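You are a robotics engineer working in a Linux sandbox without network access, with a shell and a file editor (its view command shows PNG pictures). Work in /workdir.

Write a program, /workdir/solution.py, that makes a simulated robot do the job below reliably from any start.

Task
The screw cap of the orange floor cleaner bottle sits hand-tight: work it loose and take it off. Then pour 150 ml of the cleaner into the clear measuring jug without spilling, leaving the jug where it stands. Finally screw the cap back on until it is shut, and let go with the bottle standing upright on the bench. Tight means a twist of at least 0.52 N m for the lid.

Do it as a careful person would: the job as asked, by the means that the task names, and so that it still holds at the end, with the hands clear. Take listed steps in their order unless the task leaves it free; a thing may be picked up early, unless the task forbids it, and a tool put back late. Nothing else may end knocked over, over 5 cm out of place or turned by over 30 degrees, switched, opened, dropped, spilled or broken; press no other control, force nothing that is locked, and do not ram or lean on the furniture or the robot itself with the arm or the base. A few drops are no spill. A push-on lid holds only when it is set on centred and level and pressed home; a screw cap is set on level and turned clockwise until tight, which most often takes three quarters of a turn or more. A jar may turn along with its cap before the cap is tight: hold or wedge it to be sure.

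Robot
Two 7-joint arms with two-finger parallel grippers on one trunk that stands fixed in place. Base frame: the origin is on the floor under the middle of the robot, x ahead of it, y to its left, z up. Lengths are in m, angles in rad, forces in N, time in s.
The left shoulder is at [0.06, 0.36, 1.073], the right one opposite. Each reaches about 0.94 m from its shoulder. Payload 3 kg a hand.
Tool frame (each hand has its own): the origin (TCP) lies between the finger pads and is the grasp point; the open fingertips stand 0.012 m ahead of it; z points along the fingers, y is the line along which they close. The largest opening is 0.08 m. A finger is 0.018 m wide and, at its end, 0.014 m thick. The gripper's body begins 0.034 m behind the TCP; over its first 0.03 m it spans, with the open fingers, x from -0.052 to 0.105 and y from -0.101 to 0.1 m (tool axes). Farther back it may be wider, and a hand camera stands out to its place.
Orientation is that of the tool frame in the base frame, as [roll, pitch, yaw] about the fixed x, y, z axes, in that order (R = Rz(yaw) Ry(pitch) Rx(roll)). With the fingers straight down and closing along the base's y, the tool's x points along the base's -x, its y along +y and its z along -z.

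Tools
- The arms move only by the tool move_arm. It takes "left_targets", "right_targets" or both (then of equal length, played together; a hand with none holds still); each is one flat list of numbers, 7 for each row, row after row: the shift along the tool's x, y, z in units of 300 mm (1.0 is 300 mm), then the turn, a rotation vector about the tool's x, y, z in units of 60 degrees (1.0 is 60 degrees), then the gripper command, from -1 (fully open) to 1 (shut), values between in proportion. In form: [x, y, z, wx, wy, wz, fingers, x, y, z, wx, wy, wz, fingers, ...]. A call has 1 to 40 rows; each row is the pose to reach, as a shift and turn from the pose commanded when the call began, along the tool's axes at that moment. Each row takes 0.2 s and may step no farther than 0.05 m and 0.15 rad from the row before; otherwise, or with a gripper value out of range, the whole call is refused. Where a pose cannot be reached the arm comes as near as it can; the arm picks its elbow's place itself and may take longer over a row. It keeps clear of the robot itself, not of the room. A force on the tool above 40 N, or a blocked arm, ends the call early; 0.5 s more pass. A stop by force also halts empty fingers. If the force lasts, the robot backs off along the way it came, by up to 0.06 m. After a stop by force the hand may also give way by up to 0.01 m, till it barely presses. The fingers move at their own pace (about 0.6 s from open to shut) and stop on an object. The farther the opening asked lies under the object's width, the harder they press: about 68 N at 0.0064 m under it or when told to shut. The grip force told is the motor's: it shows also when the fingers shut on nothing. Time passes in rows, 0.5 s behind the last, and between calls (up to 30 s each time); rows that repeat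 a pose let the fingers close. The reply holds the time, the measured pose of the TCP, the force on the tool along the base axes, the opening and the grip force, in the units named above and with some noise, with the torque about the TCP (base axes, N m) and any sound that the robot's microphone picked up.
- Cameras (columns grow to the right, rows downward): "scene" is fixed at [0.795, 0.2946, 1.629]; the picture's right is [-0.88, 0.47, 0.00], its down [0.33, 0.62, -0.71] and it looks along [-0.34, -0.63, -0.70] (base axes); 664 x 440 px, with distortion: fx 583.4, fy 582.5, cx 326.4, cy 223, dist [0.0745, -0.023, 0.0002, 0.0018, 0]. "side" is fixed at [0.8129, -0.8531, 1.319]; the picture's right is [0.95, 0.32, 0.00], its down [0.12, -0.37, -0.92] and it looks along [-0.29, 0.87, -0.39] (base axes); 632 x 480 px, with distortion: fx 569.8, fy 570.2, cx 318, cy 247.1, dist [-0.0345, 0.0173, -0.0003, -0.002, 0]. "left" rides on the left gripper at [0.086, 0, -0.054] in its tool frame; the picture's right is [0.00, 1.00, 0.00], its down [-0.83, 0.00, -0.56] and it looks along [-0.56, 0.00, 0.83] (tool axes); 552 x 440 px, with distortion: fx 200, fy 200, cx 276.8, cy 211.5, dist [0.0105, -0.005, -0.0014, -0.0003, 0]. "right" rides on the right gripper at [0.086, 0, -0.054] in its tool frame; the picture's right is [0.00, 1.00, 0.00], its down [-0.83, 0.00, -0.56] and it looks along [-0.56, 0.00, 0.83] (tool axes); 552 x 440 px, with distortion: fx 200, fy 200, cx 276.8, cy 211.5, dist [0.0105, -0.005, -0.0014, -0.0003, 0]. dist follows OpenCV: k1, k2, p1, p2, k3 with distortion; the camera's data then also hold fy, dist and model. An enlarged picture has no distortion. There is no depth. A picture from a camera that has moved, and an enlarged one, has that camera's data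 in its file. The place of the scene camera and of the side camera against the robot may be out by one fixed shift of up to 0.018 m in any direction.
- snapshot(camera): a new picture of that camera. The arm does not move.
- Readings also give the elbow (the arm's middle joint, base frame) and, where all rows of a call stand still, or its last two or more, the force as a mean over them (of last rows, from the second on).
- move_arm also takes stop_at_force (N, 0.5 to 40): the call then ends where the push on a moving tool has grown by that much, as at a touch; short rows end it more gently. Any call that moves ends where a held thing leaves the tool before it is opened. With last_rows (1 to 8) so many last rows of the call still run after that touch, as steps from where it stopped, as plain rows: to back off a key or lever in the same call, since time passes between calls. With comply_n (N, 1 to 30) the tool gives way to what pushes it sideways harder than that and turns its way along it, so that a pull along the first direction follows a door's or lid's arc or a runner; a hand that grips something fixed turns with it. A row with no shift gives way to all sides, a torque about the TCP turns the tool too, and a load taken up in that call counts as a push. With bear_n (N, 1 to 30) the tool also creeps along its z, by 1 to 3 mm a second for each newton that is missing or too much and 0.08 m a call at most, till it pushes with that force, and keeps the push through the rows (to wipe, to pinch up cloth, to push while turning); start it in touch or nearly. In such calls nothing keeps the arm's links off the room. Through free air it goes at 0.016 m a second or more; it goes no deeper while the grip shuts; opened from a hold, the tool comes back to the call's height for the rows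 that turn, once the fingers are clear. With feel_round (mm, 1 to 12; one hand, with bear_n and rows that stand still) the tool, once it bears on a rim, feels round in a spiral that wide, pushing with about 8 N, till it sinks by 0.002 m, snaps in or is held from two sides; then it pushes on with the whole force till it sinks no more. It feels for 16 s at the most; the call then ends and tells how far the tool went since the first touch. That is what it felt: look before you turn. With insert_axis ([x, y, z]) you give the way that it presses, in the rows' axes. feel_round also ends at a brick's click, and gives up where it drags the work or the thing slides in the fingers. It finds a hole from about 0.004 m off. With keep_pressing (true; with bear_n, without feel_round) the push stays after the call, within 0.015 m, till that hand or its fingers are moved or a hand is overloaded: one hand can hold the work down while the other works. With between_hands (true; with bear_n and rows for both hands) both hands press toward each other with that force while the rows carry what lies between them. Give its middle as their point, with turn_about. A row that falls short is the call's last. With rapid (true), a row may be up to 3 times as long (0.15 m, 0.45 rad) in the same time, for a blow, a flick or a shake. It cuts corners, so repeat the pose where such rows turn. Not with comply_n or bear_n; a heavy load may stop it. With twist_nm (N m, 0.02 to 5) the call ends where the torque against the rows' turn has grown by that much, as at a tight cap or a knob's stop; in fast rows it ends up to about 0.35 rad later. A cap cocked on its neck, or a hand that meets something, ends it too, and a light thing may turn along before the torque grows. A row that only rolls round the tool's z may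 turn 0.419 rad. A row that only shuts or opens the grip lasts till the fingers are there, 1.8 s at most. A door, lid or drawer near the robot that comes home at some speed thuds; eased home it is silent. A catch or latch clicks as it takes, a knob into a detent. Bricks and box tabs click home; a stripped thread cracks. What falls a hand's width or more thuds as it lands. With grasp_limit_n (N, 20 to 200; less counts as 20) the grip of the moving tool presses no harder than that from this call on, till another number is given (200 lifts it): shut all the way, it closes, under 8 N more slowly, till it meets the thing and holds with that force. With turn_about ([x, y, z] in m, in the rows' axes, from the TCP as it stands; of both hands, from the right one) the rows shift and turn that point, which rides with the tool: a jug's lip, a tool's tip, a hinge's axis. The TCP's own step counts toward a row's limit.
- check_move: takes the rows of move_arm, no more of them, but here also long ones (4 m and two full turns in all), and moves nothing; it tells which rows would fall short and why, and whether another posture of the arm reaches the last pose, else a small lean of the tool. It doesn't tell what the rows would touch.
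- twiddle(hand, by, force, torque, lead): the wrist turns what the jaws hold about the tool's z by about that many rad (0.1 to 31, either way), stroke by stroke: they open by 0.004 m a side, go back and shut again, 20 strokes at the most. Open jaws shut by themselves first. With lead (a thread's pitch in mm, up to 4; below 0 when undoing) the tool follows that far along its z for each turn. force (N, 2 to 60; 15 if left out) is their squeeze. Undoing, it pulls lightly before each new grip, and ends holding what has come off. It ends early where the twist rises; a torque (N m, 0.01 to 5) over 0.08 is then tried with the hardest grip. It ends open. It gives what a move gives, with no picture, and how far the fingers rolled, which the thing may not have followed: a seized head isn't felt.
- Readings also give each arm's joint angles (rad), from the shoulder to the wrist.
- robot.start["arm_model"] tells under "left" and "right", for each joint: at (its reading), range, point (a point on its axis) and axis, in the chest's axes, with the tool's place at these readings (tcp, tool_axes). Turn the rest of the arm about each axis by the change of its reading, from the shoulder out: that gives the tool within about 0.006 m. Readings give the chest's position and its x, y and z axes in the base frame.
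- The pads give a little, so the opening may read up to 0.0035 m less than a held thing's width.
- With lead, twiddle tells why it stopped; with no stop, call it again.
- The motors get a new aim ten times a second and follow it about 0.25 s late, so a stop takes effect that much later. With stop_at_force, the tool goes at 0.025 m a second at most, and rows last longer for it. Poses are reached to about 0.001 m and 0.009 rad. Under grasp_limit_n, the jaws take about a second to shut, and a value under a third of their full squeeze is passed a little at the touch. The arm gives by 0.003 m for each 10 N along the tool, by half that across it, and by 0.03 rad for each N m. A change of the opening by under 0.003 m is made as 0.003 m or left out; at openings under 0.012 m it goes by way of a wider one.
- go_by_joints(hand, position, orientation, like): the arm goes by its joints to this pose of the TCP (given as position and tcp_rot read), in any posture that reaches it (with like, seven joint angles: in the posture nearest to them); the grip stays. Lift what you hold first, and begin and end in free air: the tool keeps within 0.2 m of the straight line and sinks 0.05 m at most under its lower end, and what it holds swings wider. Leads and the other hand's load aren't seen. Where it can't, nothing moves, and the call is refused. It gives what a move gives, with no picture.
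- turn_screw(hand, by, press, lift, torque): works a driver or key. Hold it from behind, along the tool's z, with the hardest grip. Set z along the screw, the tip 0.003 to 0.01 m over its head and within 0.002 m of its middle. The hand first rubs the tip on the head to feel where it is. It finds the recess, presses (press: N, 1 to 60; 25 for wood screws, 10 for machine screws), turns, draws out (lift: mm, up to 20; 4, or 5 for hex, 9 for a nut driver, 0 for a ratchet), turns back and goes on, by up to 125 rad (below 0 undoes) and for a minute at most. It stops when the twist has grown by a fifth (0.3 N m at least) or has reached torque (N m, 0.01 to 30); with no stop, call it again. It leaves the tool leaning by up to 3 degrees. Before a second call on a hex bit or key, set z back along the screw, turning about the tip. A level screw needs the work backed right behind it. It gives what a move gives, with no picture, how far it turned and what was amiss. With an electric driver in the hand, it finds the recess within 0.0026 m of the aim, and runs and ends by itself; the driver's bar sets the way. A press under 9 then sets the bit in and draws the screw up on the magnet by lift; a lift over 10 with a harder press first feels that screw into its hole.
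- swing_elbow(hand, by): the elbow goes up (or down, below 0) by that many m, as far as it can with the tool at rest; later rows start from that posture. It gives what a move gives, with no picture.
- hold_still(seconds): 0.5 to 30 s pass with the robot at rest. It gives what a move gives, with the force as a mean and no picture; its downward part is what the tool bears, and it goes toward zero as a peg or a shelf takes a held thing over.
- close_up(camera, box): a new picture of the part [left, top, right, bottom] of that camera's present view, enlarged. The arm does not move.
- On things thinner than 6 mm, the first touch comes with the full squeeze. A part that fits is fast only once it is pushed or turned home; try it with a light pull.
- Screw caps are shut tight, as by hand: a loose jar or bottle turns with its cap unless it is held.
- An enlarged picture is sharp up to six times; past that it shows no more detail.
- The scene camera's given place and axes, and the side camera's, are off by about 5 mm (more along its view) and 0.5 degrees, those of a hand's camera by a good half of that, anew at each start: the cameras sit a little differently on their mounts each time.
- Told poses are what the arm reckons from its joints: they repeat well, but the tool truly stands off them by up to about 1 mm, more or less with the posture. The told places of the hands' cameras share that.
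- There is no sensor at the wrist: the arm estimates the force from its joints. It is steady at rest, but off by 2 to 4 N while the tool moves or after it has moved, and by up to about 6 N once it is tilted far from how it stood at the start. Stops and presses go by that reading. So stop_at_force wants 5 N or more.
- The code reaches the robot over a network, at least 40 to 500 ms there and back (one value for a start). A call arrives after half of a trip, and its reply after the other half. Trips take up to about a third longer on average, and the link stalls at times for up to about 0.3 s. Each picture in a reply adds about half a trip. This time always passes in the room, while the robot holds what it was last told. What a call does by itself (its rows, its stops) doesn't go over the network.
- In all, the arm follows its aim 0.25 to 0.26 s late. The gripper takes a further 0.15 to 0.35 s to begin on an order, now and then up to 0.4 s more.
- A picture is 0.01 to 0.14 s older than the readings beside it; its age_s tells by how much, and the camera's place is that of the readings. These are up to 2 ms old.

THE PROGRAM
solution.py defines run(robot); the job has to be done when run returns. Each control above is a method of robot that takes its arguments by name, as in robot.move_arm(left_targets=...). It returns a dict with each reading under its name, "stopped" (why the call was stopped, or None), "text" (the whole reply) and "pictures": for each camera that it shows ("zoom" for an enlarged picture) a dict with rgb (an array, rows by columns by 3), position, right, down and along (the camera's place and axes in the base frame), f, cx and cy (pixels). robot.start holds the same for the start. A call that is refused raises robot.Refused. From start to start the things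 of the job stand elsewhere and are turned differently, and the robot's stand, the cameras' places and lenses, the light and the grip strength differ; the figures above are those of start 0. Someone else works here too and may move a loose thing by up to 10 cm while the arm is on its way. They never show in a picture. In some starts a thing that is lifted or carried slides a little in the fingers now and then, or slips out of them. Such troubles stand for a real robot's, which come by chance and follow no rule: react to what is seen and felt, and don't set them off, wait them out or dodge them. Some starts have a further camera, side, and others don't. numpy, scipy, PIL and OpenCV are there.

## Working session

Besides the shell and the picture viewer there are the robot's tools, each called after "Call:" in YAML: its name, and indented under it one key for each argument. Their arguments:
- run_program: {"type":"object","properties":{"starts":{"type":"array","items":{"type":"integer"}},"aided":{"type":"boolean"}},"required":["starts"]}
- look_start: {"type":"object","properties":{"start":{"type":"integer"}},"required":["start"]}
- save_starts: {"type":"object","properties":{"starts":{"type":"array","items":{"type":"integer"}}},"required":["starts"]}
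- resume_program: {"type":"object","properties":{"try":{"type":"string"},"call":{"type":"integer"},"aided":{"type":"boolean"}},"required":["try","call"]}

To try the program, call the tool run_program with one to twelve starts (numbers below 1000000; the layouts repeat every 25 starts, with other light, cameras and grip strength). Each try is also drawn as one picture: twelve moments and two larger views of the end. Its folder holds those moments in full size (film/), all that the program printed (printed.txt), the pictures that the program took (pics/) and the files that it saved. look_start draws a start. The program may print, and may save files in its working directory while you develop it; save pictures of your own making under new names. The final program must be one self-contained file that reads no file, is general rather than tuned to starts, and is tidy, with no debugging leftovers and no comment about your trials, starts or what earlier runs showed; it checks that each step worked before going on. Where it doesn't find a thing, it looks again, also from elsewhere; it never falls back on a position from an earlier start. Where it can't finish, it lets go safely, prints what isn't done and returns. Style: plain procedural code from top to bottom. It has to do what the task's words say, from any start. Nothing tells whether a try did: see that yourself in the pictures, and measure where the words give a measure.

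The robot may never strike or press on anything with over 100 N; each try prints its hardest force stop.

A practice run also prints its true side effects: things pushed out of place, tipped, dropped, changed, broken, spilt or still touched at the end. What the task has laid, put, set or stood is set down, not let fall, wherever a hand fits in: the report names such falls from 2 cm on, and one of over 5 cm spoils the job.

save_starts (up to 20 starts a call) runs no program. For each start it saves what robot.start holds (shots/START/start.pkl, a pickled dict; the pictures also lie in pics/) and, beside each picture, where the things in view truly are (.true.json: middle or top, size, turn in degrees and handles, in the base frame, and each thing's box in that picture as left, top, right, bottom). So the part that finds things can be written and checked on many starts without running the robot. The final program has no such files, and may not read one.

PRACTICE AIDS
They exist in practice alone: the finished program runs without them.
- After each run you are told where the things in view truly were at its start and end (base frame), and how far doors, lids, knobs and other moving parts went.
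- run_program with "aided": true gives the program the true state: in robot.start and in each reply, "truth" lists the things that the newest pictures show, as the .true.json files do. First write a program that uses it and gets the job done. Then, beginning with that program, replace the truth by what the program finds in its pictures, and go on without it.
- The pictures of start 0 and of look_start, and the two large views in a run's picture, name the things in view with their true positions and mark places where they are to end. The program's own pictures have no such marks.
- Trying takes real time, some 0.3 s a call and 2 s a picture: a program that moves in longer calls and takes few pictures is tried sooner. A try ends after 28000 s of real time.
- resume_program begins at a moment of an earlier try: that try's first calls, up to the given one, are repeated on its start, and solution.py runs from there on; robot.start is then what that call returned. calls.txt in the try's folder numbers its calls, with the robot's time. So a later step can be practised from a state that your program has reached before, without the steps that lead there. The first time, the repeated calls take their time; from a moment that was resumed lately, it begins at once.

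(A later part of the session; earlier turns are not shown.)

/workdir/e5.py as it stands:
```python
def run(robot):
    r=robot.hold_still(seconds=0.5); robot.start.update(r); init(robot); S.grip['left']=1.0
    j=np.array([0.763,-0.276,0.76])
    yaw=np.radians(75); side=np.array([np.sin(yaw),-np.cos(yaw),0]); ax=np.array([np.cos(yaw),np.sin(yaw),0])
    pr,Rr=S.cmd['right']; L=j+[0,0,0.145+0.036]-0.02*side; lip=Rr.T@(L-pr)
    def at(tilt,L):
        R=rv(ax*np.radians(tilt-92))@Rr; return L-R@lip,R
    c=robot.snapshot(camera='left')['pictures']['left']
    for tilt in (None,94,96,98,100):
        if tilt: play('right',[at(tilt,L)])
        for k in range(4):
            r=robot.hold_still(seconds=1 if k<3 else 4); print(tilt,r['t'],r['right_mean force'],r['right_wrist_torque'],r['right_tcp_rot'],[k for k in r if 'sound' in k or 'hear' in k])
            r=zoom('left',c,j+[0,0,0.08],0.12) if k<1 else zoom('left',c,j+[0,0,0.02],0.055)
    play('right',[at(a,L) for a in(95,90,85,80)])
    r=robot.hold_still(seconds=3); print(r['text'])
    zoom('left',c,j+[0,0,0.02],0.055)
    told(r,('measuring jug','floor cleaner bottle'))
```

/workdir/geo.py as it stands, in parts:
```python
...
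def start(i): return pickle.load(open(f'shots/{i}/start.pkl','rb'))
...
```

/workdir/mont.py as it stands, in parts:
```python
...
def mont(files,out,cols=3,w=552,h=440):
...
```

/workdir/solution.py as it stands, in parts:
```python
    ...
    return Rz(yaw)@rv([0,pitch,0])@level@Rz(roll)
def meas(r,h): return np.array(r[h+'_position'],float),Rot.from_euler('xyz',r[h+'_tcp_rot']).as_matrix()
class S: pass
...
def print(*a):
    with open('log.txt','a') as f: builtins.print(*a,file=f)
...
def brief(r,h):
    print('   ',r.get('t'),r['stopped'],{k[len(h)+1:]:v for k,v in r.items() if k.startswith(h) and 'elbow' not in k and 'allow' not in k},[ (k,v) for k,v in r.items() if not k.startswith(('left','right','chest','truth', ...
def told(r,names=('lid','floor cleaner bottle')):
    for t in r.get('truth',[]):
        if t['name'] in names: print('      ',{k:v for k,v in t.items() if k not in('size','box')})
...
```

```bash
cd /workdir; mkdir -p src; cat > src/a_head.py <<'E'
"""Unscrew the floor cleaner's cap, pour 150 ml into the measuring jug, screw the cap back on.

The left hand stands the bottle near the bench's front edge and works the cap. The right hand
holds the bottle and pours, while the left hand's camera reads the level in the jug.
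"""
import cv2
import numpy as np
from scipy.optimize import least_squares
from scipy.spatial.transform import Rotation

DOSE_ML = 150.0
BENCH_Z = 0.76
UP = np.array([0.0, 0.0, 1.0])
DOWN = np.pi / 2
OPEN, SHUT = -1.0, 1.0
LEFT_SHOULDER = np.array([0.06, 0.36])
RIGHT_SHOULDER = np.array([0.06, -0.36])

# The things of the job; heights are above the bench.
MOUTH_Z, NECK_R = 0.248, 0.017
CAP_TOP_Z, CAP_H, CAP_R = 0.252, 0.024, 0.02
JUG_REACH = 0.108                   # from the jug's axis to the outside of its handle

# Where the hands take hold.
CAP_GRIP_Z = 0.241
BODY_GRIP_Z, BODY_GRIP_BACK, BODY_GRIP_PITCH = 0.10, 0.023, 0.07

AIM = {}                            # hand: pose last commanded, as (position, axes)
FINGERS = {}                        # hand: gripper value last commanded


class Trouble(Exception):
    """A step that could not be done."""

E
cat > src/b_move.py <<'E'

# ---------------------------------------------------------------- poses and moves

def turn(vector):
    return Rotation.from_rotvec(vector).as_matrix()


def turn_between(a, b):
    """Rotation vector from axes a to axes b, in the axes a."""
    return Rotation.from_matrix(a.T @ b).as_rotvec()


def ahead(heading):
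    return np.array([np.cos(heading), np.sin(heading), 0.0])


def heading_of(vector):
    return float(np.arctan2(vector[1], vector[0]))


def above(place, height):
    return np.array([place[0], place[1], BENCH_Z + height])


def tool_axes(heading, pitch, roll=0.0):
    """Fingers toward heading and pitch below the level; without roll the camera is beneath."""
    level = np.array([[0.0, 0.0, 1.0], [0.0, 1.0, 0.0], [-1.0, 0.0, 0.0]])
    return turn(heading * UP) @ turn([0.0, pitch, 0.0]) @ level @ turn(roll * UP)


def measured(reply, hand):
    return (np.array(reply[hand + "_position"]),
            Rotation.from_euler("xyz", reply[hand + "_tcp_rot"]).as_matrix())


def play(robot, hand, poses, **options):
    """Run through the poses, one row each; ends at the first stop."""
    for first in range(0, len(poses), 40):
        part = poses[first:first + 40]
        origin, axes = AIM[hand]
        rows = [np.r_[axes.T @ (p - origin) / 0.3, turn_between(axes, r) / (np.pi / 3), FINGERS[hand]]
                for p, r in part]
        reply = robot.move_arm(**{hand + "_targets": np.concatenate(rows).tolist()}, **options)
        AIM[hand] = measured(reply, hand) if reply["stopped"] else part[-1]
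        log(hand, reply)  #DEV
        if reply["stopped"]:
            break
    return reply


def line(start, goal, step, swing):
    """Poses from start to goal that begin and end gently."""
    spin = turn_between(start[1], goal[1])
    count = int(np.ceil(1.5 * max(np.linalg.norm(goal[0] - start[0]) / step, np.linalg.norm(spin) / swing)))
    shares = np.linspace(0.0, 1.0, max(count, 1) + 1)[1:]
    return [(start[0] + s * (goal[0] - start[0]), start[1] @ turn(s * spin))
            for s in shares ** 2 * (3 - 2 * shares)]


def move(robot, hand, position, axes=None, step=0.04, swing=0.14, **options):
    goal = (np.array(position, float), AIM[hand][1] if axes is None else axes)
    return play(robot, hand, line(AIM[hand], goal, step, swing), **options)


def travel(robot, hand, position, axes=None, step=0.04, swing=0.14):
    """A move through free air that has to arrive."""
    goal = (np.array(position, float), AIM[hand][1] if axes is None else axes)
    for _ in range(3):
        reply = move(robot, hand, *goal, step, swing)
        now = measured(reply, hand)
        if np.linalg.norm(now[0] - goal[0]) < 0.004 and np.linalg.norm(turn_between(now[1], goal[1])) < 0.03:
            return reply
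        if reply["stopped"] and "force" in reply["stopped"]:
            raise Trouble(f"the {hand} hand met something on its way")
        AIM[hand] = now
    raise Trouble(f"the {hand} hand does not reach {np.round(goal[0], 2)}")


def change_posture(robot, hand, position, axes, like):
    angles = Rotation.from_matrix(axes).as_euler("xyz")
    reply = robot.go_by_joints(hand=hand, position=list(map(float, position)),
                               orientation=angles.tolist(), like=like)
    log(hand, reply)  #DEV
    if reply["stopped"]:
        AIM[hand] = measured(reply, hand)
        raise Trouble(f"the {hand} arm was stopped: {reply['stopped']}")
    AIM[hand] = (np.array(position, float), axes)


def set_fingers(robot, hand, value):
    """Open or shut the hand where it is; gives the opening."""
    FINGERS[hand] = value
    return play(robot, hand, [AIM[hand]])[hand + "_width"]

E
cat > src/z_dev.py <<'E'


import builtins, pickle, json, time
_T = {}
def log(*a):
    if len(a) == 2 and isinstance(a[1], dict) and a[0] in ("left", "right"):
        h, r = a
        p, R = measured(r, h)
        e = np.linalg.norm(p - AIM[h][0]); w = np.linalg.norm(turn_between(R, AIM[h][1]))
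        s = "%s t=%.0f p=%s e=%.1f/%.3f F=%s Tz=%.2f w=%.4f q=%s %s" % (h[0].upper(), r["t"], np.round(p, 3).tolist(), e * 1000, w, r[h + "_contact_force"], r[h + "_wrist_torque"][2], r[h + "_width"], np.round(r[h + "_joint angles"], 1).tolist(), (r["stopped"] or "")[:110])
        extra = {k: v for k, v in r.items() if not k.startswith(("left_", "right_", "chest", "truth", "text", "pictures", "stopped", "left joints", "right joints")) and k != "t"}
        if extra: s += " EXTRA " + str(extra)
    else:
        s = "# " + " ".join(str(np.round(x, 4).tolist()) if isinstance(x, (np.ndarray, float, np.floating)) else str(x) for x in a)
    with open("log.txt", "a") as f: builtins.print(s, file=f)
def note(tag, reply):
    for t in reply.get("truth", []):
        _T[t["name"]] = t
    _T["n"] = _T.get("n", 0) + 1
    keep = {k: v for k, v in _T.items() if k in ("lid", "floor cleaner bottle", "measuring jug")}
    pic = dict(next(iter(reply["pictures"].values())))
    pic["png"] = cv2.imencode(".png", pic.pop("rgb"))[1]
    pickle.dump({"pic": pic, "truth": keep, "aim": dict(AIM)}, open("p%03d_%s.pkl" % (_T["n"], tag), "wb"))
    log("pic", _T["n"], tag, *[(k[:3], v["centre"], v["yaw"], v["tilt"]) for k, v in keep.items()])
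def true(name): return _T[name]
E
cat > src/aided.py <<'E'

def project(view, points):
    ray = np.asarray(points, float) - view["position"]
    depth = ray @ view["along"]
    return np.stack([view["cx"] + view["f"] * (ray @ view["right"]) / depth,
                     view["cy"] + view["f"] * (ray @ view["down"]) / depth], -1)
LENS = {}
def shot(robot, hand, tag):
    r = robot.snapshot(camera=hand); note(tag, r); return r["pictures"][hand]
def zoom(robot, hand, tag, point=None, radius=None, box=None):
    if box is None:
        p, R = AIM[hand]; c = LENS[hand]
        v = dict(c, position=p + R @ [0.086, 0, -0.054], right=R[:, 1], down=R @ [-0.83, 0, -0.56], along=R @ [-0.56, 0, 0.83])
        u = project(v, point); H, W = c["rgb"].shape[:2]
        h = min(H / 2, max(H / 12, c["f"] * radius / ((point - v["position"]) @ v["along"]))); w = h * W / H
        u = np.clip(u, [w, h], [W - w, H - h]); box = [int(u[0] - w), int(u[1] - h), int(u[0] + w), int(u[1] + h)]
    r = robot.close_up(camera=hand, box=box); note(tag, r); return r["pictures"]["zoom"]
def bottle_now():
    t = true("floor cleaner bottle"); return np.array(t["centre"][:2]), (np.radians(t["yaw"]) + np.pi / 2) % np.pi - np.pi / 2
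def jug_now(): return np.array(true("measuring jug")["centre"][:2])
def blue_share(v):
    g = v["rgb"].astype(float); return float(((g[..., 2] > 1.25 * g[..., 0] + 6)).mean())

def run(robot):
    for h in ("left", "right"):
        AIM[h] = measured(robot.start, h); FINGERS[h] = OPEN; LENS[h] = robot.start["pictures"][h]
    for t in robot.start["truth"]: _T[t["name"]] = t
    if AIM["left"][0][1] > 0.2: order = ("right", "left")
    else: order = ("left", "right")
    for h in order: travel(robot, h, [0.6, 0.22 if h == "left" else -0.25, 1.2], tool_axes(0, 1.4))
    for h in ("left", "right"):
        v = shot(robot, h, "survey_" + h); zoom(robot, h, "surveyz_" + h, box=[104, 15, 448, 289])
    g = v["rgb"].astype(float); xs = np.arange(0.5, 0.72, 0.002)
    sat = []
    for x in xs:
        uv = project(v, [[x, y, BENCH_Z] for y in np.arange(-0.6, 0.2, 0.02)]).astype(int); c = g[uv[:, 1], uv[:, 0]]; sat.append(np.median((c[:, 0] - c[:, 2]) / c[:, 0]))
    edge = xs[np.argmax(-np.diff(cv2.blur(np.array(sat)[:, None], (1, 3))[:, 0]))]; log("edge", edge)
    jug = jug_now()
    travel(robot, "right", [jug[0] - 0.04, min(jug[1], -0.08), 1.13], tool_axes(0, 1.4))
    zoom(robot, "right", "jugtop", above(jug, 0.07), 0.14)
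    change_posture(robot, "right", [0.55, -0.35, 1.12], tool_axes(-0.8, BODY_GRIP_PITCH, np.pi), [1.0, 0.6, -0.8, 2.1, -1.6, 0.95, -0.5])
    station = np.array([edge + 0.085, np.clip(jug[1] + 0.3, 0.1, 0.23)])
    for attempt in range(5):
        place, yaw = bottle_now()
        reach = np.linalg.norm(place - LEFT_SHOULDER); radial = heading_of(place - LEFT_SHOULDER)
        pitch = np.interp(reach, [0.745, 0.746, 0.8, 0.85, 0.9, 0.93], np.radians([90, 80, 70, 57, 42, 33]))
        axes = tool_axes(radial, pitch); grip = above(place, CAP_GRIP_Z)
        hover = grip - 0.07 * axes[:, 2] + 0.02 * np.cos(pitch) * UP
        travel(robot, "left", hover + [0, 0, max(0, 1.11 - hover[2])] - 0.02 * ahead(radial), axes)
        zoom(robot, "left", "bottle_far", above(place, 0.15), 0.17)
        if np.linalg.norm(bottle_now()[0] - place) > 0.01: log("MOVED"); continue
        if np.linalg.norm(place - station) < 0.025 and abs(yaw) < 0.2: break
        travel(robot, "left", hover, axes)
        zoom(robot, "left", "bottle_near", above(place, 0.17), 0.13)
        if np.linalg.norm(bottle_now()[0] - place) > 0.005: log("MOVED"); continue
        move(robot, "left", grip, step=0.015)
        set_fingers(robot, "left", SHUT)
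        spin = -yaw if pitch > 1.5 else np.clip(-yaw, -0.4, 0.4)
        move(robot, "left", grip + 0.012 * UP, step=0.005)
        goal = above(station, CAP_GRIP_Z + 0.012)
        move(robot, "left", goal, step=0.02)
        move(robot, "left", goal, turn(spin * UP) @ axes)
        shot(robot, "left", "carried")
        move(robot, "left", goal - 0.016 * UP, step=0.003, stop_at_force=6)
        set_fingers(robot, "left", OPEN)
        move(robot, "left", AIM["left"][0] - 0.06 * AIM["left"][1][:, 2] + 0.02 * UP)
        shot(robot, "left", "stood")
    place, yaw = bottle_now()
    travel(robot, "left", above(place, 0.31), tool_axes(-1.2, DOWN))
    zoom(robot, "left", "st_a", above(place, 0.17), 0.13)
    axes = tool_axes(yaw, BODY_GRIP_PITCH, np.pi); hold = above(place, BODY_GRIP_Z) - BODY_GRIP_BACK * ahead(yaw)
    travel(robot, "right", hold - 0.17 * ahead(yaw) + 0.15 * UP, axes)
    travel(robot, "right", hold - 0.08 * ahead(yaw))
    shot(robot, "right", "pregrasp")
    if np.linalg.norm(bottle_now()[0] - place) > 0.005: log("MOVED at station"); return
    move(robot, "right", hold, step=0.01, stop_at_force=8)
    set_fingers(robot, "right", SHUT)
    shot(robot, "right", "grasped")
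    zoom(robot, "left", "cap_a", above(place, 0.22), 0.06)
    travel(robot, "left", above(place, 0.31), tool_axes(1.2, DOWN))
    zoom(robot, "left", "cap_b", above(place, 0.22), 0.06); zoom(robot, "left", "st_b", above(place, 0.17), 0.13)
    cap = np.array(true("lid")["centre"][:2])
    travel(robot, "left", above(cap, 0.31), tool_axes(-0.6, DOWN))
    move(robot, "left", above(cap, CAP_GRIP_Z), step=0.015)
    set_fingers(robot, "left", SHUT)
    p, R = AIM["left"]
    move(robot, "left", p, R @ turn(-0.7 * UP), swing=0.08)
    r = robot.twiddle(hand="left", by=-14, force=30, lead=-3); AIM["left"] = measured(r, "left"); log("left", r)
    set_fingers(robot, "left", SHUT)
    move(robot, "left", above(cap, 0.31), step=0.008)
    travel(robot, "left", above(cap, 0.31), tool_axes(-1.2, DOWN))
    zoom(robot, "left", "off", above(place, 0.27), 0.07)
    travel(robot, "left", [station[0] + 0.02, station[1] + 0.22, 1.12], tool_axes(-1.4, 1.2))
    zoom(robot, "left", "jugcheck", above(jug, 0.07), 0.22)
    jug = jug_now()
    # pour
    rest = AIM["right"]; az = heading_of(jug - RIGHT_SHOULDER); head = az - np.radians(50); d = ahead(head); s = ahead(head + np.pi / 2)
    lip = rest[1].T @ (above(place, MOUTH_Z) + NECK_R * ahead(yaw + np.pi / 2) - rest[0]); upright = turn((head - yaw) * UP) @ rest[1]
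    def at(deg):
        R = turn(-np.radians(deg) * d) @ upright
        back = np.interp(deg, [0, 40, 55, 75, 90], [0.08, 0.06, 0.03, 0.022, 0.02]); H = np.interp(deg, [0, 40, 55, 75, 85, 95], [0.42, 0.32, 0.265, 0.195, 0.18, 0.172])
        return above(jug, H) - back * s - R @ lip, R
    w0 = robot.hold_still(seconds=0.5)["right_mean force"][2]
    move(robot, "right", rest[0] + 0.02 * UP, step=0.008)
    log("weight", w0 - robot.hold_still(seconds=0.5)["right_mean force"][2])
    shot(robot, "right", "lifted")
    travel(robot, "right", rest[0] + 0.175 * UP, step=0.025)
    travel(robot, "right", *at(0), step=0.025)
    eye = np.array([np.clip(jug[0], edge + 0.1, edge + 0.16), max(jug[1] + 0.25, -0.17)])
    look = heading_of(jug - eye); rng = np.linalg.norm(jug - eye) + 0.09
    travel(robot, "left", [*eye, 1.12], tool_axes(look, 1.0))
    zoom(robot, "left", "jugmid", above(jug, 0.07), 0.16)
    travel(robot, "left", above(eye, 0.065 + 0.4 * rng), tool_axes(look, 0.55))
    zoom(robot, "left", "jugside", above(jug, 0.08), 0.13)
    if np.linalg.norm(jug_now() - jug) > 0.005: log("JUG MOVED"); return
    play(robot, "right", [at(a) for a in np.arange(2, 61, 2.5)])
    zoom(robot, "left", "tilted", above(jug, 0.12), 0.16)
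    base = blue_share(zoom(robot, "left", "empty", above(jug, 0.02), 0.055)); deg = 60
    while deg < 104:
        play(robot, "right", [at(deg + 1), at(deg + 2.5 if deg < 75 else deg + 1.5)]); deg += 2.5 if deg < 75 else 1.5
        robot.hold_still(seconds=0.5)
        b = blue_share(zoom(robot, "left", "onset", above(jug, 0.02), 0.055)); log("tilt", deg, b - base)
        if b - base > 0.01: break
    for k in range(4):
        f0 = robot.hold_still(seconds=0.5)["right_mean force"][2]; zoom(robot, "left", "flow", above(jug, 0.02), 0.055)
        robot.hold_still(seconds=4); f1 = robot.hold_still(seconds=1)["right_mean force"][2]
        zoom(robot, "left", "level", above(jug, 0.02), 0.055); log("tilt", deg, "df", f1 - f0)
        if k < 3: deg += 1.2; play(robot, "right", [at(deg)])
    play(robot, "right", [at(a) for a in np.arange(deg - 2, 0, -3)] + [at(0)])
    zoom(robot, "left", "final", above(jug, 0.02), 0.055); zoom(robot, "left", "finalwide", above(jug, 0.07), 0.09)
    travel(robot, "left", [station[0] + 0.02, station[1] + 0.22, 1.12], tool_axes(-1.4, 1.2))
    travel(robot, "right", rest[0] + 0.175 * UP, rest[1], step=0.025)
    travel(robot, "right", rest[0] + 0.025 * UP, step=0.02)
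    move(robot, "right", rest[0] - 0.004 * UP, step=0.003, stop_at_force=8)
    travel(robot, "left", above(cap, 0.31), tool_axes(-1.2, DOWN))
    zoom(robot, "left", "mouth_a", above(place, 0.27), 0.07); zoom(robot, "left", "mouthw_a", above(place, 0.17), 0.13)
    travel(robot, "left", above(cap, 0.31), tool_axes(1.2, DOWN))
    zoom(robot, "left", "mouth_b", above(place, 0.27), 0.07)
    cap = np.array(true("floor cleaner bottle")["centre"][:2])
    travel(robot, "left", above(cap, 0.275), tool_axes(0.6, DOWN))
    move(robot, "left", above(cap, CAP_GRIP_Z - 0.002), step=0.002, stop_at_force=6)
    r = robot.twiddle(hand="left", by=14, force=30, lead=3, torque=0.8); AIM["left"] = measured(r, "left"); log("left", r)
    set_fingers(robot, "left", OPEN)
    move(robot, "left", above(cap, 0.31), step=0.02)
    set_fingers(robot, "right", OPEN)
    move(robot, "right", AIM["right"][0] - 0.1 * ahead(yaw), step=0.015)
    shot(robot, "right", "end")
E
cat src/a_head.py src/b_move.py src/aided.py src/z_dev.py > solution.py; python3 -m py_compile solution.py
```

```text
(no output)
```

Call:
run_program:
  starts: [1,2]
  aided: true

```text
start 1: the program ran to its end; ended at 273 s after 150 calls; force stops 0; side effects: none; picture: runs/010_start1/film.png
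truly, at the start (base frame, m): floor cleaner bottle middle [0.789, 0.212, 0.884], turned 7.0 degrees; measuring jug middle [0.659, -0.28, 0.832], turned -105.0 degrees; lid middle [0.789, 0.212, 0.999], turned 7.0 degrees
truly, at the end (base frame, m): floor cleaner bottle middle [0.635, 0.097, 0.884], turned 0.0 degrees; measuring jug middle [0.659, -0.28, 0.832], turned -105.0 degrees; lid middle [0.656, 0.183, 0.772], turned 128.0 degrees; hand scanner middle [0.94, 0.14, 0.844], turned 90.0 degrees; scanner trigger middle [0.942, 0.14, 0.866], slid to -0.0 (shut 0.0, open 0.005); returned shampoo flip lid middle [0.865, 0.385, 0.945], turned to -0.0 degrees (shut 0.0, open 150.0); returned shampoo bottle middle [0.865, 0.385, 0.85], turned -90.0 degrees
truly, parts that move: returned shampoo flip lid turns from 0 (shut) to 150 (open) degrees: -0 at the start, -0 to -0 on the way, -0 at the end; blue shampoo flip lid turns from 0 (shut) to 150 (open) degrees: -0 at the start, -0 to -0 on the way, -0 at the end; scanner trigger slides from 0 (shut) to 5 (open) mm: -0 at the start, -0 to -0 on the way, -0 at the end; print key slides from 0 (shut) to 2 (open) mm: -0 at the start, -0 to -0 on the way, -0 at the end; printer power key slides from 0 (shut) to 2 (open) mm: -0 at the start, -0 to -0 on the way, -0 at the end; check scale tare button slides from 0 (shut) to 2 (open) mm: -0 at the start, -0 to -0 on the way, -0 at the end; printer lid turns from 0 (shut) to 105 (open) degrees: -0 at the start, -0 to -0 on the way, -0 at the end

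start 2: the program ran to its end; ended at 282 s after 166 calls; force stops 0; side effects: none; picture: runs/010_start2/film.png
truly, at the start (base frame, m): floor cleaner bottle middle [0.891, -0.023, 0.884], turned 134.0 degrees; measuring jug middle [0.745, -0.229, 0.832], turned 166.0 degrees
truly, at the end (base frame, m): floor cleaner bottle middle [0.737, 0.099, 0.884], turned -179.0 degrees; measuring jug middle [0.745, -0.229, 0.832], turned 166.0 degrees; lid middle [0.737, 0.099, 1.0], turned -86.0 degrees; hand scanner middle [1.04, 0.14, 0.844], turned 90.0 degrees; returned shampoo flip lid middle [0.965, 0.385, 0.945], turned to -0.0 degrees (shut 0.0, open 150.0); returned shampoo bottle middle [0.965, 0.385, 0.85], turned -90.0 degrees
truly, parts that move: blue shampoo flip lid turns from 0 (shut) to 150 (open) degrees: -0 at the start, -0 to -0 on the way, -0 at the end; returned shampoo flip lid turns from 0 (shut) to 150 (open) degrees: -0 at the start, -0 to -0 on the way, -0 at the end; pink shampoo flip lid turns from 0 (shut) to 150 (open) degrees: -0 at the start, -0 to -0 on the way, -0 at the end; pink shampoo flip lid turns from 0 (shut) to 150 (open) degrees: -0 at the start, -0 to -0 on the way, -0 at the end; check scale tare button slides from 0 (shut) to 2 (open) mm: -0 at the start, -0 to -0 on the way, -0 at the end; pink shampoo flip lid turns from 0 (shut) to 150 (open) degrees: -0 at the start, -0 to -0 on the way, -0 at the end
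```

```bash
cd /workdir; cat runs/010_start1/log.txt | grep -v -e onset -e '^# tilt [67]' | sed "s/ q=\[[^]]*\]//;s/np.float64//g;s/'//g;s/, /,/g" | awk '!/^[LR] t=/ || /w=0.0[0-6]/ || /EXTRA/' | grep -v '^R t=1[0-9][0-9]' | cut -c1-200 | sed -n '8,200p'
```

```text
# pic 7 bottle_near (flo,[0.789,0.212,0.884],7.0,0) (mea,[0.659,-0.28,0.832],-105.0,0) (lid,[0.789,0.212,0.999],7.0,0)
L t=21 p=[0.789,0.212,1.001] e=0.3/0.004 F=[-0.2,-1.8,-0.9] Tz=0.08 w=0.0388 
L t=22 p=[0.789,0.212,1.013] e=0.4/0.005 F=[0.2,-0.8,-5.4] Tz=0.00 w=0.0388 
L t=26 p=[0.641,0.1,1.012] e=0.8/0.004 F=[2.6,0.6,-5.7] Tz=0.03 w=0.0388 
L t=27 p=[0.641,0.101,1.013] e=0.8/0.007 F=[0.2,0.0,-5.3] Tz=0.01 w=0.0388 
# pic 8 carried (flo,[0.641,0.099,0.896],0.0,1) (mea,[0.659,-0.28,0.832],-105.0,0) (lid,[0.641,0.1,1.012],0.0,1)
L t=30 p=[0.641,0.1,1.001] e=0.0/0.000 F=[1.4,0.6,-3.3] Tz=0.03 w=0.0388 stopped in row 9 (left hand): the force on the tool changed by as much as was asked; the commanded pose now li
# pic 9 stood (flo,[0.64,0.098,0.884],0.0,0) (mea,[0.659,-0.28,0.832],-105.0,0) (lid,[0.64,0.098,0.999],0.0,0)
# pic 10 bottle_far (flo,[0.64,0.098,0.884],0.0,0) (mea,[0.659,-0.28,0.832],-105.0,0) (lid,[0.64,0.098,0.999],0.0,0)
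# pic 11 st_a (flo,[0.64,0.098,0.884],0.0,0) (mea,[0.659,-0.28,0.832],-105.0,0) (lid,[0.64,0.098,0.999],0.0,0)
# pic 12 pregrasp (flo,[0.64,0.098,0.884],0.0,0) (mea,[0.659,-0.28,0.832],-105.0,0) (lid,[0.64,0.098,0.999],0.0,0)
R t=53 p=[0.618,0.097,0.86] e=1.4/0.003 F=[0.1,2.6,-3.2] Tz=-0.11 w=0.0585 
# pic 13 grasped (flo,[0.641,0.098,0.884],0.0,0) (mea,[0.659,-0.28,0.832],-105.0,0) (lid,[0.641,0.098,0.999],0.0,0)
# pic 14 cap_a (flo,[0.641,0.098,0.884],0.0,0) (mea,[0.659,-0.28,0.832],-105.0,0) (lid,[0.641,0.098,0.999],0.0,0)
# pic 15 cap_b (flo,[0.64,0.098,0.884],0.0,0) (mea,[0.659,-0.28,0.832],-105.0,0) (lid,[0.641,0.098,0.999],0.0,0)
# pic 16 st_b (flo,[0.64,0.098,0.884],0.0,0) (mea,[0.659,-0.28,0.832],-105.0,0) (lid,[0.641,0.098,0.999],0.0,0)
L t=70 p=[0.641,0.098,1.001] e=0.6/0.007 F=[1.8,1.0,0.4] Tz=0.03 w=0.0388 
L t=74 p=[0.641,0.098,1.002] e=1.0/0.010 F=[0.9,-1.1,1.7] Tz=-0.03 w=0.0388 
L t=93 p=[0.641,0.099,1.01] e=0.0/0.000 F=[-0.2,1.7,-1.5] Tz=-0.12 w=0.0391 it has come off its thread and is still held EXTRA {fingers rolled: -4.363,strokes: 2}
L t=94 p=[0.641,0.099,1.01] e=0.1/0.000 F=[-0.3,1.7,-1.7] Tz=-0.13 w=0.0388 
L t=98 p=[0.641,0.098,1.069] e=0.8/0.000 F=[0.5,-0.1,-0.6] Tz=-0.19 w=0.0388 
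L t=104 p=[0.641,0.098,1.07] e=0.2/0.009 F=[2.2,1.1,-0.9] Tz=0.02 w=0.0388 
# pic 17 off (flo,[0.64,0.098,0.884],0.0,0) (mea,[0.659,-0.28,0.832],-105.0,0) (lid,[0.641,0.099,1.068],146.0,0)
L t=107 p=[0.66,0.32,1.12] e=0.8/0.003 F=[1.7,-0.9,0.9] Tz=-0.07 w=0.0388 
# pic 18 jugcheck (flo,[0.64,0.098,0.884],0.0,0) (mea,[0.659,-0.28,0.832],-105.0,0) (lid,[0.66,0.32,1.118],136.0,21)
# weight 4.13
# pic 19 lifted (flo,[0.638,0.098,0.886],0.0,0) (mea,[0.659,-0.28,0.832],-105.0,0) (lid,[0.661,0.32,1.118],136.0,21)
L t=126 p=[0.659,-0.03,1.12] e=0.4/0.010 F=[3.1,2.6,1.2] Tz=-0.11 w=0.0388 
# pic 20 jugmid (flo,[0.596,-0.353,1.038],-42.0,3) (mea,[0.659,-0.28,0.832],-105.0,0) (lid,[0.659,-0.031,1.118],129.0,32)
L t=128 p=[0.659,-0.03,0.961] e=0.6/0.003 F=[3.7,1.1,1.0] Tz=-0.17 w=0.0388 
# pic 21 jugside (flo,[0.596,-0.353,1.038],-42.0,3) (mea,[0.659,-0.28,0.832],-105.0,0) (lid,[0.66,-0.033,0.955],138.0,55)
# pic 22 tilted (flo,[0.554,-0.399,0.952],-45.0,59) (mea,[0.659,-0.28,0.832],-105.0,0) (lid,[0.66,-0.033,0.955],138.0,55)
# pic 23 empty (flo,[0.554,-0.399,0.952],-45.0,59) (mea,[0.659,-0.28,0.832],-105.0,0) (lid,[0.66,-0.033,0.955],138.0,55)
# tilt 81.0 0.0
# tilt 82.5 0.0
# tilt 84.0 0.0
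# tilt 85.5 0.0
# tilt 87.0 0.0
# tilt 88.5 0.0279
# pic 39 flow (flo,[0.554,-0.405,0.95],-47.0,88) (mea,[0.659,-0.28,0.832],-105.0,0) (lid,[0.66,-0.033,0.955],138.0,55)
# pic 40 level (flo,[0.554,-0.405,0.95],-47.0,88) (mea,[0.659,-0.28,0.832],-105.0,0) (lid,[0.66,-0.033,0.955],138.0,55)
# tilt 88.5 df 0.12
# pic 41 flow (flo,[0.555,-0.405,0.952],-47.0,90) (mea,[0.659,-0.28,0.832],-105.0,0) (lid,[0.66,-0.033,0.955],138.0,55)
# pic 42 level (flo,[0.555,-0.405,0.952],-47.0,90) (mea,[0.659,-0.28,0.832],-105.0,0) (lid,[0.66,-0.033,0.955],138.0,55)
# tilt 89.7 df 0.23
R t=203 p=[0.53,-0.389,0.955] e=0.9/0.007 F=[-0.5,3.6,-6.3] Tz=-0.29 w=0.0575 
# pic 43 flow (flo,[0.556,-0.404,0.954],-48.0,91) (mea,[0.659,-0.28,0.832],-105.0,0) (lid,[0.66,-0.033,0.955],138.0,55)
# pic 44 level (flo,[0.556,-0.404,0.954],-48.0,91) (mea,[0.659,-0.28,0.832],-105.0,0) (lid,[0.66,-0.033,0.955],138.0,55)
# tilt 90.9 df 0.33
R t=213 p=[0.529,-0.389,0.957] e=0.7/0.006 F=[-0.1,3.8,-6.1] Tz=-0.30 w=0.0575 
# pic 45 flow (flo,[0.555,-0.404,0.956],-48.0,92) (mea,[0.659,-0.28,0.832],-105.0,0) (lid,[0.66,-0.033,0.955],138.0,55)
# pic 46 level (flo,[0.555,-0.404,0.956],-48.0,92) (mea,[0.659,-0.28,0.832],-105.0,0) (lid,[0.66,-0.033,0.955],138.0,55)
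# tilt 92.1 df 0.3
R t=229 p=[0.578,-0.337,1.033] e=1.2/0.008 F=[0.4,3.4,-5.7] Tz=-0.46 w=0.0573 
# pic 47 final (flo,[0.599,-0.356,1.038],-41.0,5) (mea,[0.659,-0.28,0.832],-105.0,0) (lid,[0.66,-0.033,0.955],138.0,55)
# pic 48 finalwide (flo,[0.6,-0.356,1.038],-41.0,5) (mea,[0.659,-0.28,0.832],-105.0,0) (lid,[0.66,-0.033,0.955],138.0,55)
L t=234 p=[0.66,0.321,1.12] e=1.2/0.004 F=[2.2,0.4,1.0] Tz=-0.10 w=0.0386 
R t=240 p=[0.619,0.098,1.035] e=1.8/0.014 F=[2.1,1.4,-6.0] Tz=0.01 w=0.0573 
R t=243 p=[0.619,0.098,0.884] e=1.7/0.014 F=[0.4,2.2,-3.4] Tz=-0.01 w=0.0568 
R t=245 p=[0.618,0.098,0.884] e=0.0/0.000 F=[0.0,2.0,-1.8] Tz=-0.15 w=0.0568 stopped in row 6 (right hand): the force on the tool changed by as much as was asked; the commanded pose now l
L t=248 p=[0.643,0.131,1.077] e=0.0/0.000 F=[2.2,0.8,-0.6] Tz=-0.10 w=0.0000 stopped in row 7 (left hand): the held thing left the tool; the commanded pose is now the measured one EXTRA {heard: thud}
L t=249 p=[0.641,0.097,1.07] e=0.7/0.005 F=[0.0,-0.4,0.3] Tz=-0.08 w=0.0000 
# pic 49 mouth_a (flo,[0.651,0.098,0.888],0.0,7) (mea,[0.659,-0.28,0.832],-105.0,0) (lid,[0.656,0.183,0.772],128.0,0)
# pic 50 mouthw_a (flo,[0.651,0.098,0.888],0.0,7) (mea,[0.659,-0.28,0.832],-105.0,0) (lid,[0.656,0.183,0.772],128.0,0)
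L t=256 p=[0.642,0.098,1.07] e=0.6/0.003 F=[2.3,0.4,0.9] Tz=-0.05 w=0.0000 
# pic 51 mouth_b (flo,[0.651,0.098,0.887],0.0,7) (mea,[0.659,-0.28,0.832],-105.0,0) (lid,[0.656,0.183,0.772],128.0,0)
L t=259 p=[0.651,0.098,1.034] e=0.5/0.004 F=[1.2,-0.8,0.5] Tz=-0.11 w=0.0000 
L t=263 p=[0.652,0.098,1.025] e=0.0/0.000 F=[3.0,1.2,2.3] Tz=-0.04 w=0.0000 stopped in row 13 (left hand): the force on the tool changed by as much as was asked; the commanded pose now l
L t=265 p=[0.652,0.098,1.025] e=0.0/0.000 F=[2.4,0.6,1.1] Tz=-0.05 w=0.0000 the jaws are shut,and hold nothing EXTRA {fingers rolled: 0.0,strokes: 0}
# pic 52 end (flo,[0.635,0.097,0.884],0.0,0) (mea,[0.659,-0.28,0.832],-105.0,0) (lid,[0.656,0.183,0.772],128.0,0)
```

```bash
cd /workdir; cat > show.sh <<'E'
#!/bin/bash
# compact view of a log
cat runs/$1/log.txt | sed "s/ q=\[[^]]*\]//;s/np.float64//g;s/'//g;s/, /,/g;s/(mea,[^)]*)//;s/stopped in row/stop/;s/the force on the tool changed.*/FORCE/"
E
chmod +x show.sh; ./show.sh 010_start2 | grep -e '^# ' -e EXTRA | grep -v -e onset -e '^# tilt [678].* 0.0$' -e flow -e survey | cut -c1-170; ./show.sh 010_start2 | grep '^R' | grep -o 'w=0.0[0-9]*' | uniq -c;  ./show.sh 010_start1 | grep '^R' | awk '{print $2,$3,$7}' | uniq -f2
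```

```text
# edge 0.65
# pic 5 jugtop (flo,[0.891,-0.023,0.884],134.0,0)  (lid,[0.891,-0.023,0.999],134.0,0)
# pic 6 bottle_far (flo,[0.891,-0.023,0.884],134.0,0)  (lid,[0.891,-0.023,0.999],134.0,0)
# pic 7 bottle_near (flo,[0.891,-0.023,0.884],134.0,0)  (lid,[0.891,-0.023,0.999],134.0,0)
# pic 8 carried (flo,[0.734,0.101,0.896],156.0,1)  (lid,[0.735,0.1,1.012],156.0,1)
# pic 9 stood (flo,[0.731,0.1,0.884],155.0,0)  (lid,[0.731,0.1,0.999],155.0,0)
# pic 10 bottle_far (flo,[0.731,0.1,0.884],155.0,0)  (lid,[0.731,0.1,0.999],155.0,0)
# pic 11 bottle_near (flo,[0.731,0.1,0.884],155.0,0)  (lid,[0.731,0.1,0.999],155.0,0)
# pic 12 carried (flo,[0.736,0.099,0.896],-180.0,0)  (lid,[0.736,0.099,1.011],-180.0,0)
# pic 13 stood (flo,[0.735,0.099,0.884],-179.0,0)  (lid,[0.735,0.099,0.999],-179.0,0)
# pic 14 bottle_far (flo,[0.735,0.099,0.884],-179.0,0)  (lid,[0.735,0.099,0.999],-179.0,0)
# pic 15 st_a (flo,[0.735,0.099,0.884],-179.0,0)  (lid,[0.735,0.099,0.999],-179.0,0)
# pic 16 pregrasp (flo,[0.735,0.099,0.884],-179.0,0)  (lid,[0.735,0.099,0.999],-179.0,0)
# pic 17 grasped (flo,[0.735,0.099,0.884],-179.0,0)  (lid,[0.735,0.099,1.0],-179.0,0)
# pic 18 cap_a (flo,[0.735,0.099,0.884],-179.0,0)  (lid,[0.735,0.099,1.0],-179.0,0)
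# pic 19 cap_b (flo,[0.735,0.099,0.884],-179.0,0)  (lid,[0.735,0.099,1.0],-179.0,0)
# pic 20 st_b (flo,[0.735,0.099,0.884],-179.0,0)  (lid,[0.735,0.099,1.0],-179.0,0)
L t=98 p=[0.735,0.099,1.009] e=0.0/0.000 F=[-0.5,-0.3,0.3] Tz=-0.02 w=0.0391 it has come off its thread and is still held EXTRA {fingers rolled: -4.712,strokes: 3}
# pic 21 off (flo,[0.735,0.099,0.884],-179.0,0)  (lid,[0.736,0.1,1.069],-34.0,1)
# pic 22 jugcheck (flo,[0.735,0.099,0.884],-179.0,0)  (lid,[0.755,0.32,1.119],-44.0,21)
# weight 4.76
# pic 23 lifted (flo,[0.736,0.099,0.904],-179.0,0)  (lid,[0.755,0.32,1.119],-44.0,21)
# pic 24 jugmid (flo,[0.684,-0.305,1.056],140.0,0)  (lid,[0.751,0.021,1.118],-52.0,33)
# pic 25 jugside (flo,[0.684,-0.304,1.056],141.0,0)  (lid,[0.751,0.02,0.959],-38.0,59)
# pic 26 tilted (flo,[0.654,-0.34,0.96],141.0,59)  (lid,[0.751,0.02,0.96],-38.0,59)
# pic 27 empty (flo,[0.654,-0.34,0.96],141.0,59)  (lid,[0.751,0.02,0.959],-38.0,59)
# tilt 88.5 0.003
# tilt 90.0 0.0428
# pic 45 level (flo,[0.654,-0.341,0.953],141.0,90)  (lid,[0.751,0.02,0.959],-38.0,59)
# tilt 90.0 df -0.05
# pic 47 level (flo,[0.654,-0.341,0.954],141.0,91)  (lid,[0.751,0.02,0.959],-39.0,59)
# tilt 91.2 df 0.3
# pic 49 level (flo,[0.655,-0.34,0.956],141.0,92)  (lid,[0.751,0.02,0.96],-39.0,59)
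# tilt 92.4 df 0.46
# pic 51 level (flo,[0.655,-0.34,0.958],141.0,94)  (lid,[0.751,0.02,0.96],-39.0,59)
# tilt 93.6 df 0.33
# pic 52 final (flo,[0.684,-0.305,1.056],141.0,0)  (lid,[0.751,0.02,0.959],-39.0,59)
# pic 53 finalwide (flo,[0.685,-0.305,1.056],141.0,0)  (lid,[0.751,0.02,0.959],-39.0,59)
# pic 54 mouth_a (flo,[0.736,0.099,0.884],-179.0,0)  (lid,[0.735,0.099,1.068],-35.0,0)
# pic 55 mouthw_a (flo,[0.736,0.099,0.884],-179.0,0)  (lid,[0.735,0.099,1.068],-35.0,0)
# pic 56 mouth_b (flo,[0.737,0.099,0.884],-179.0,0)  (lid,[0.735,0.098,1.069],103.0,0)
L t=276 p=[0.737,0.098,1.017] e=0.0/0.000 F=[2.8,-0.2,2.2] Tz=-0.06 w=0.0597 the twist at the wrist rose to the torque asked for EXTRA {fingers rolled: 8.884,strokes: 5}
# pic 57 end (flo,[0.737,0.099,0.884],-179.0,0)  (lid,[0.737,0.099,1.0],-86.0,0)
      6 w=0.0800
     22 w=0.0586
      6 w=0.0583
      2 w=0.0800
t=2 p=[0.6,-0.25,1.2] w=0.0801
t=53 p=[0.618,0.097,0.86] w=0.0585
t=111 p=[0.618,0.098,0.879] w=0.0592
t=122 p=[0.577,-0.337,1.032] w=0.0581
t=143 p=[0.528,-0.388,0.941] w=0.0575
t=229 p=[0.578,-0.337,1.033] w=0.0573
t=243 p=[0.619,0.098,0.884] w=0.0568
t=270 p=[0.618,0.098,0.884] w=0.0797
```

View /workdir/runs/010_start2/film.png

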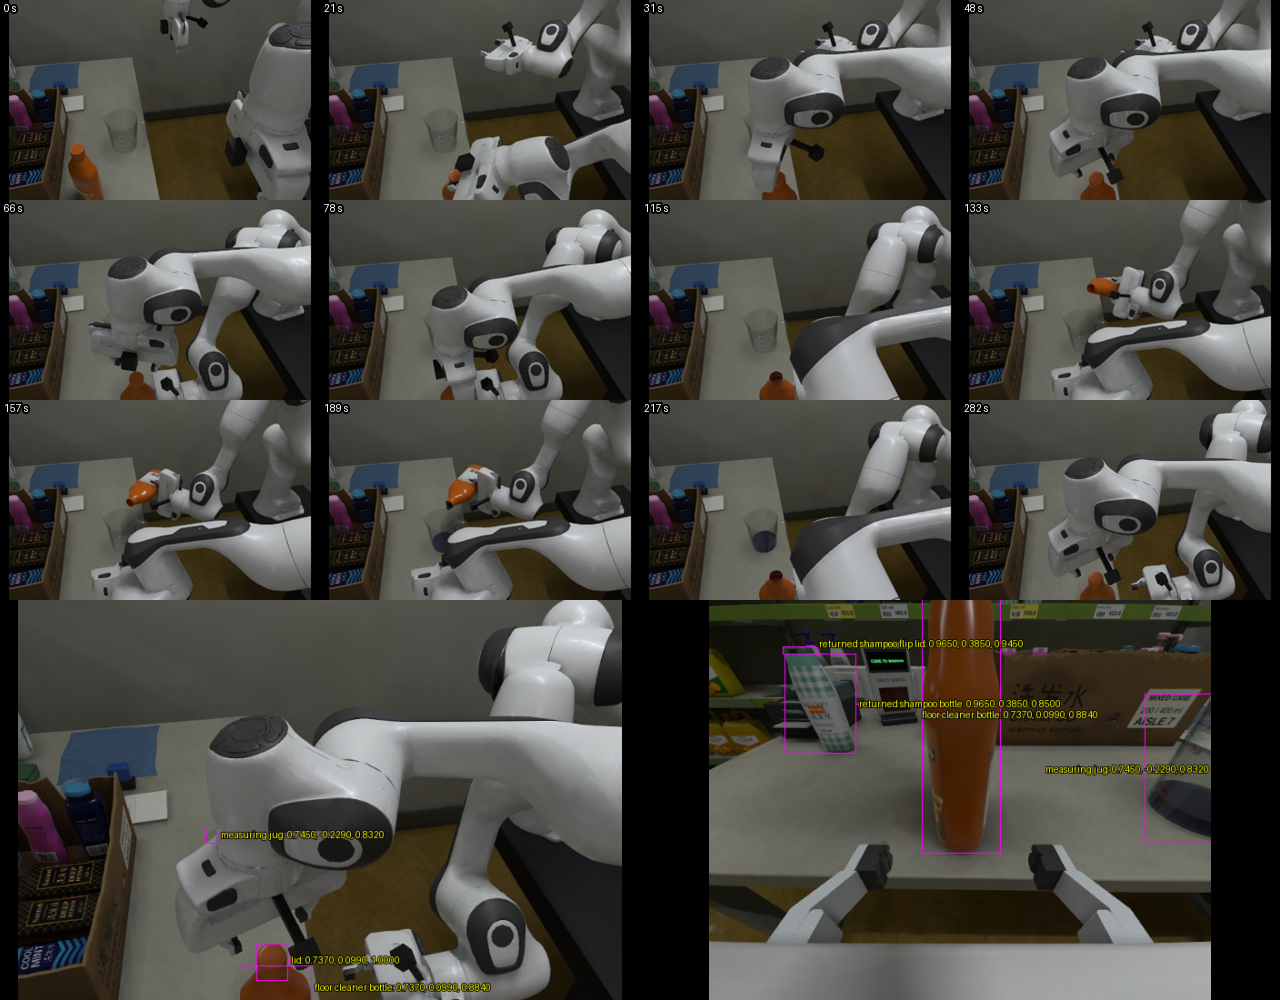

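```bash
cd /workdir; cat > data.py <<'E'
import pickle,glob,cv2,numpy as np,os
def load(f):
    d=pickle.load(open(f,'rb')); d['pic']['rgb']=cv2.imdecode(d['pic'].pop('png'),1); d['file']=f; return d
def find(run,tag): return [load(f) for f in sorted(glob.glob(f'/workdir/runs/{run}/p[0-9][0-9][0-9]_{tag}.pkl'))]
def bgr(d,gain=1.5):
    im=np.clip(d['pic']['rgb'][:,:,::-1]*float(gain),0,255).astype(np.uint8).copy()
    cv2.putText(im,d['file'].split('runs/')[1][:-4],(3,14),0,0.5,(0,255,255),1); return im
E
python3 - <<'E'
from data import *; from mont import mont
ims=[bgr(find('010_start2',t)[0]) for t in 'surveyz_left surveyz_right jugtop bottle_far bottle_near st_a pregrasp grasped cap_b off jugmid jugside tilted final mouth_b mouthw_a'.split()]
mont(ims,'v/a.png',4,460,366)
E
```

```text
(no output)
```

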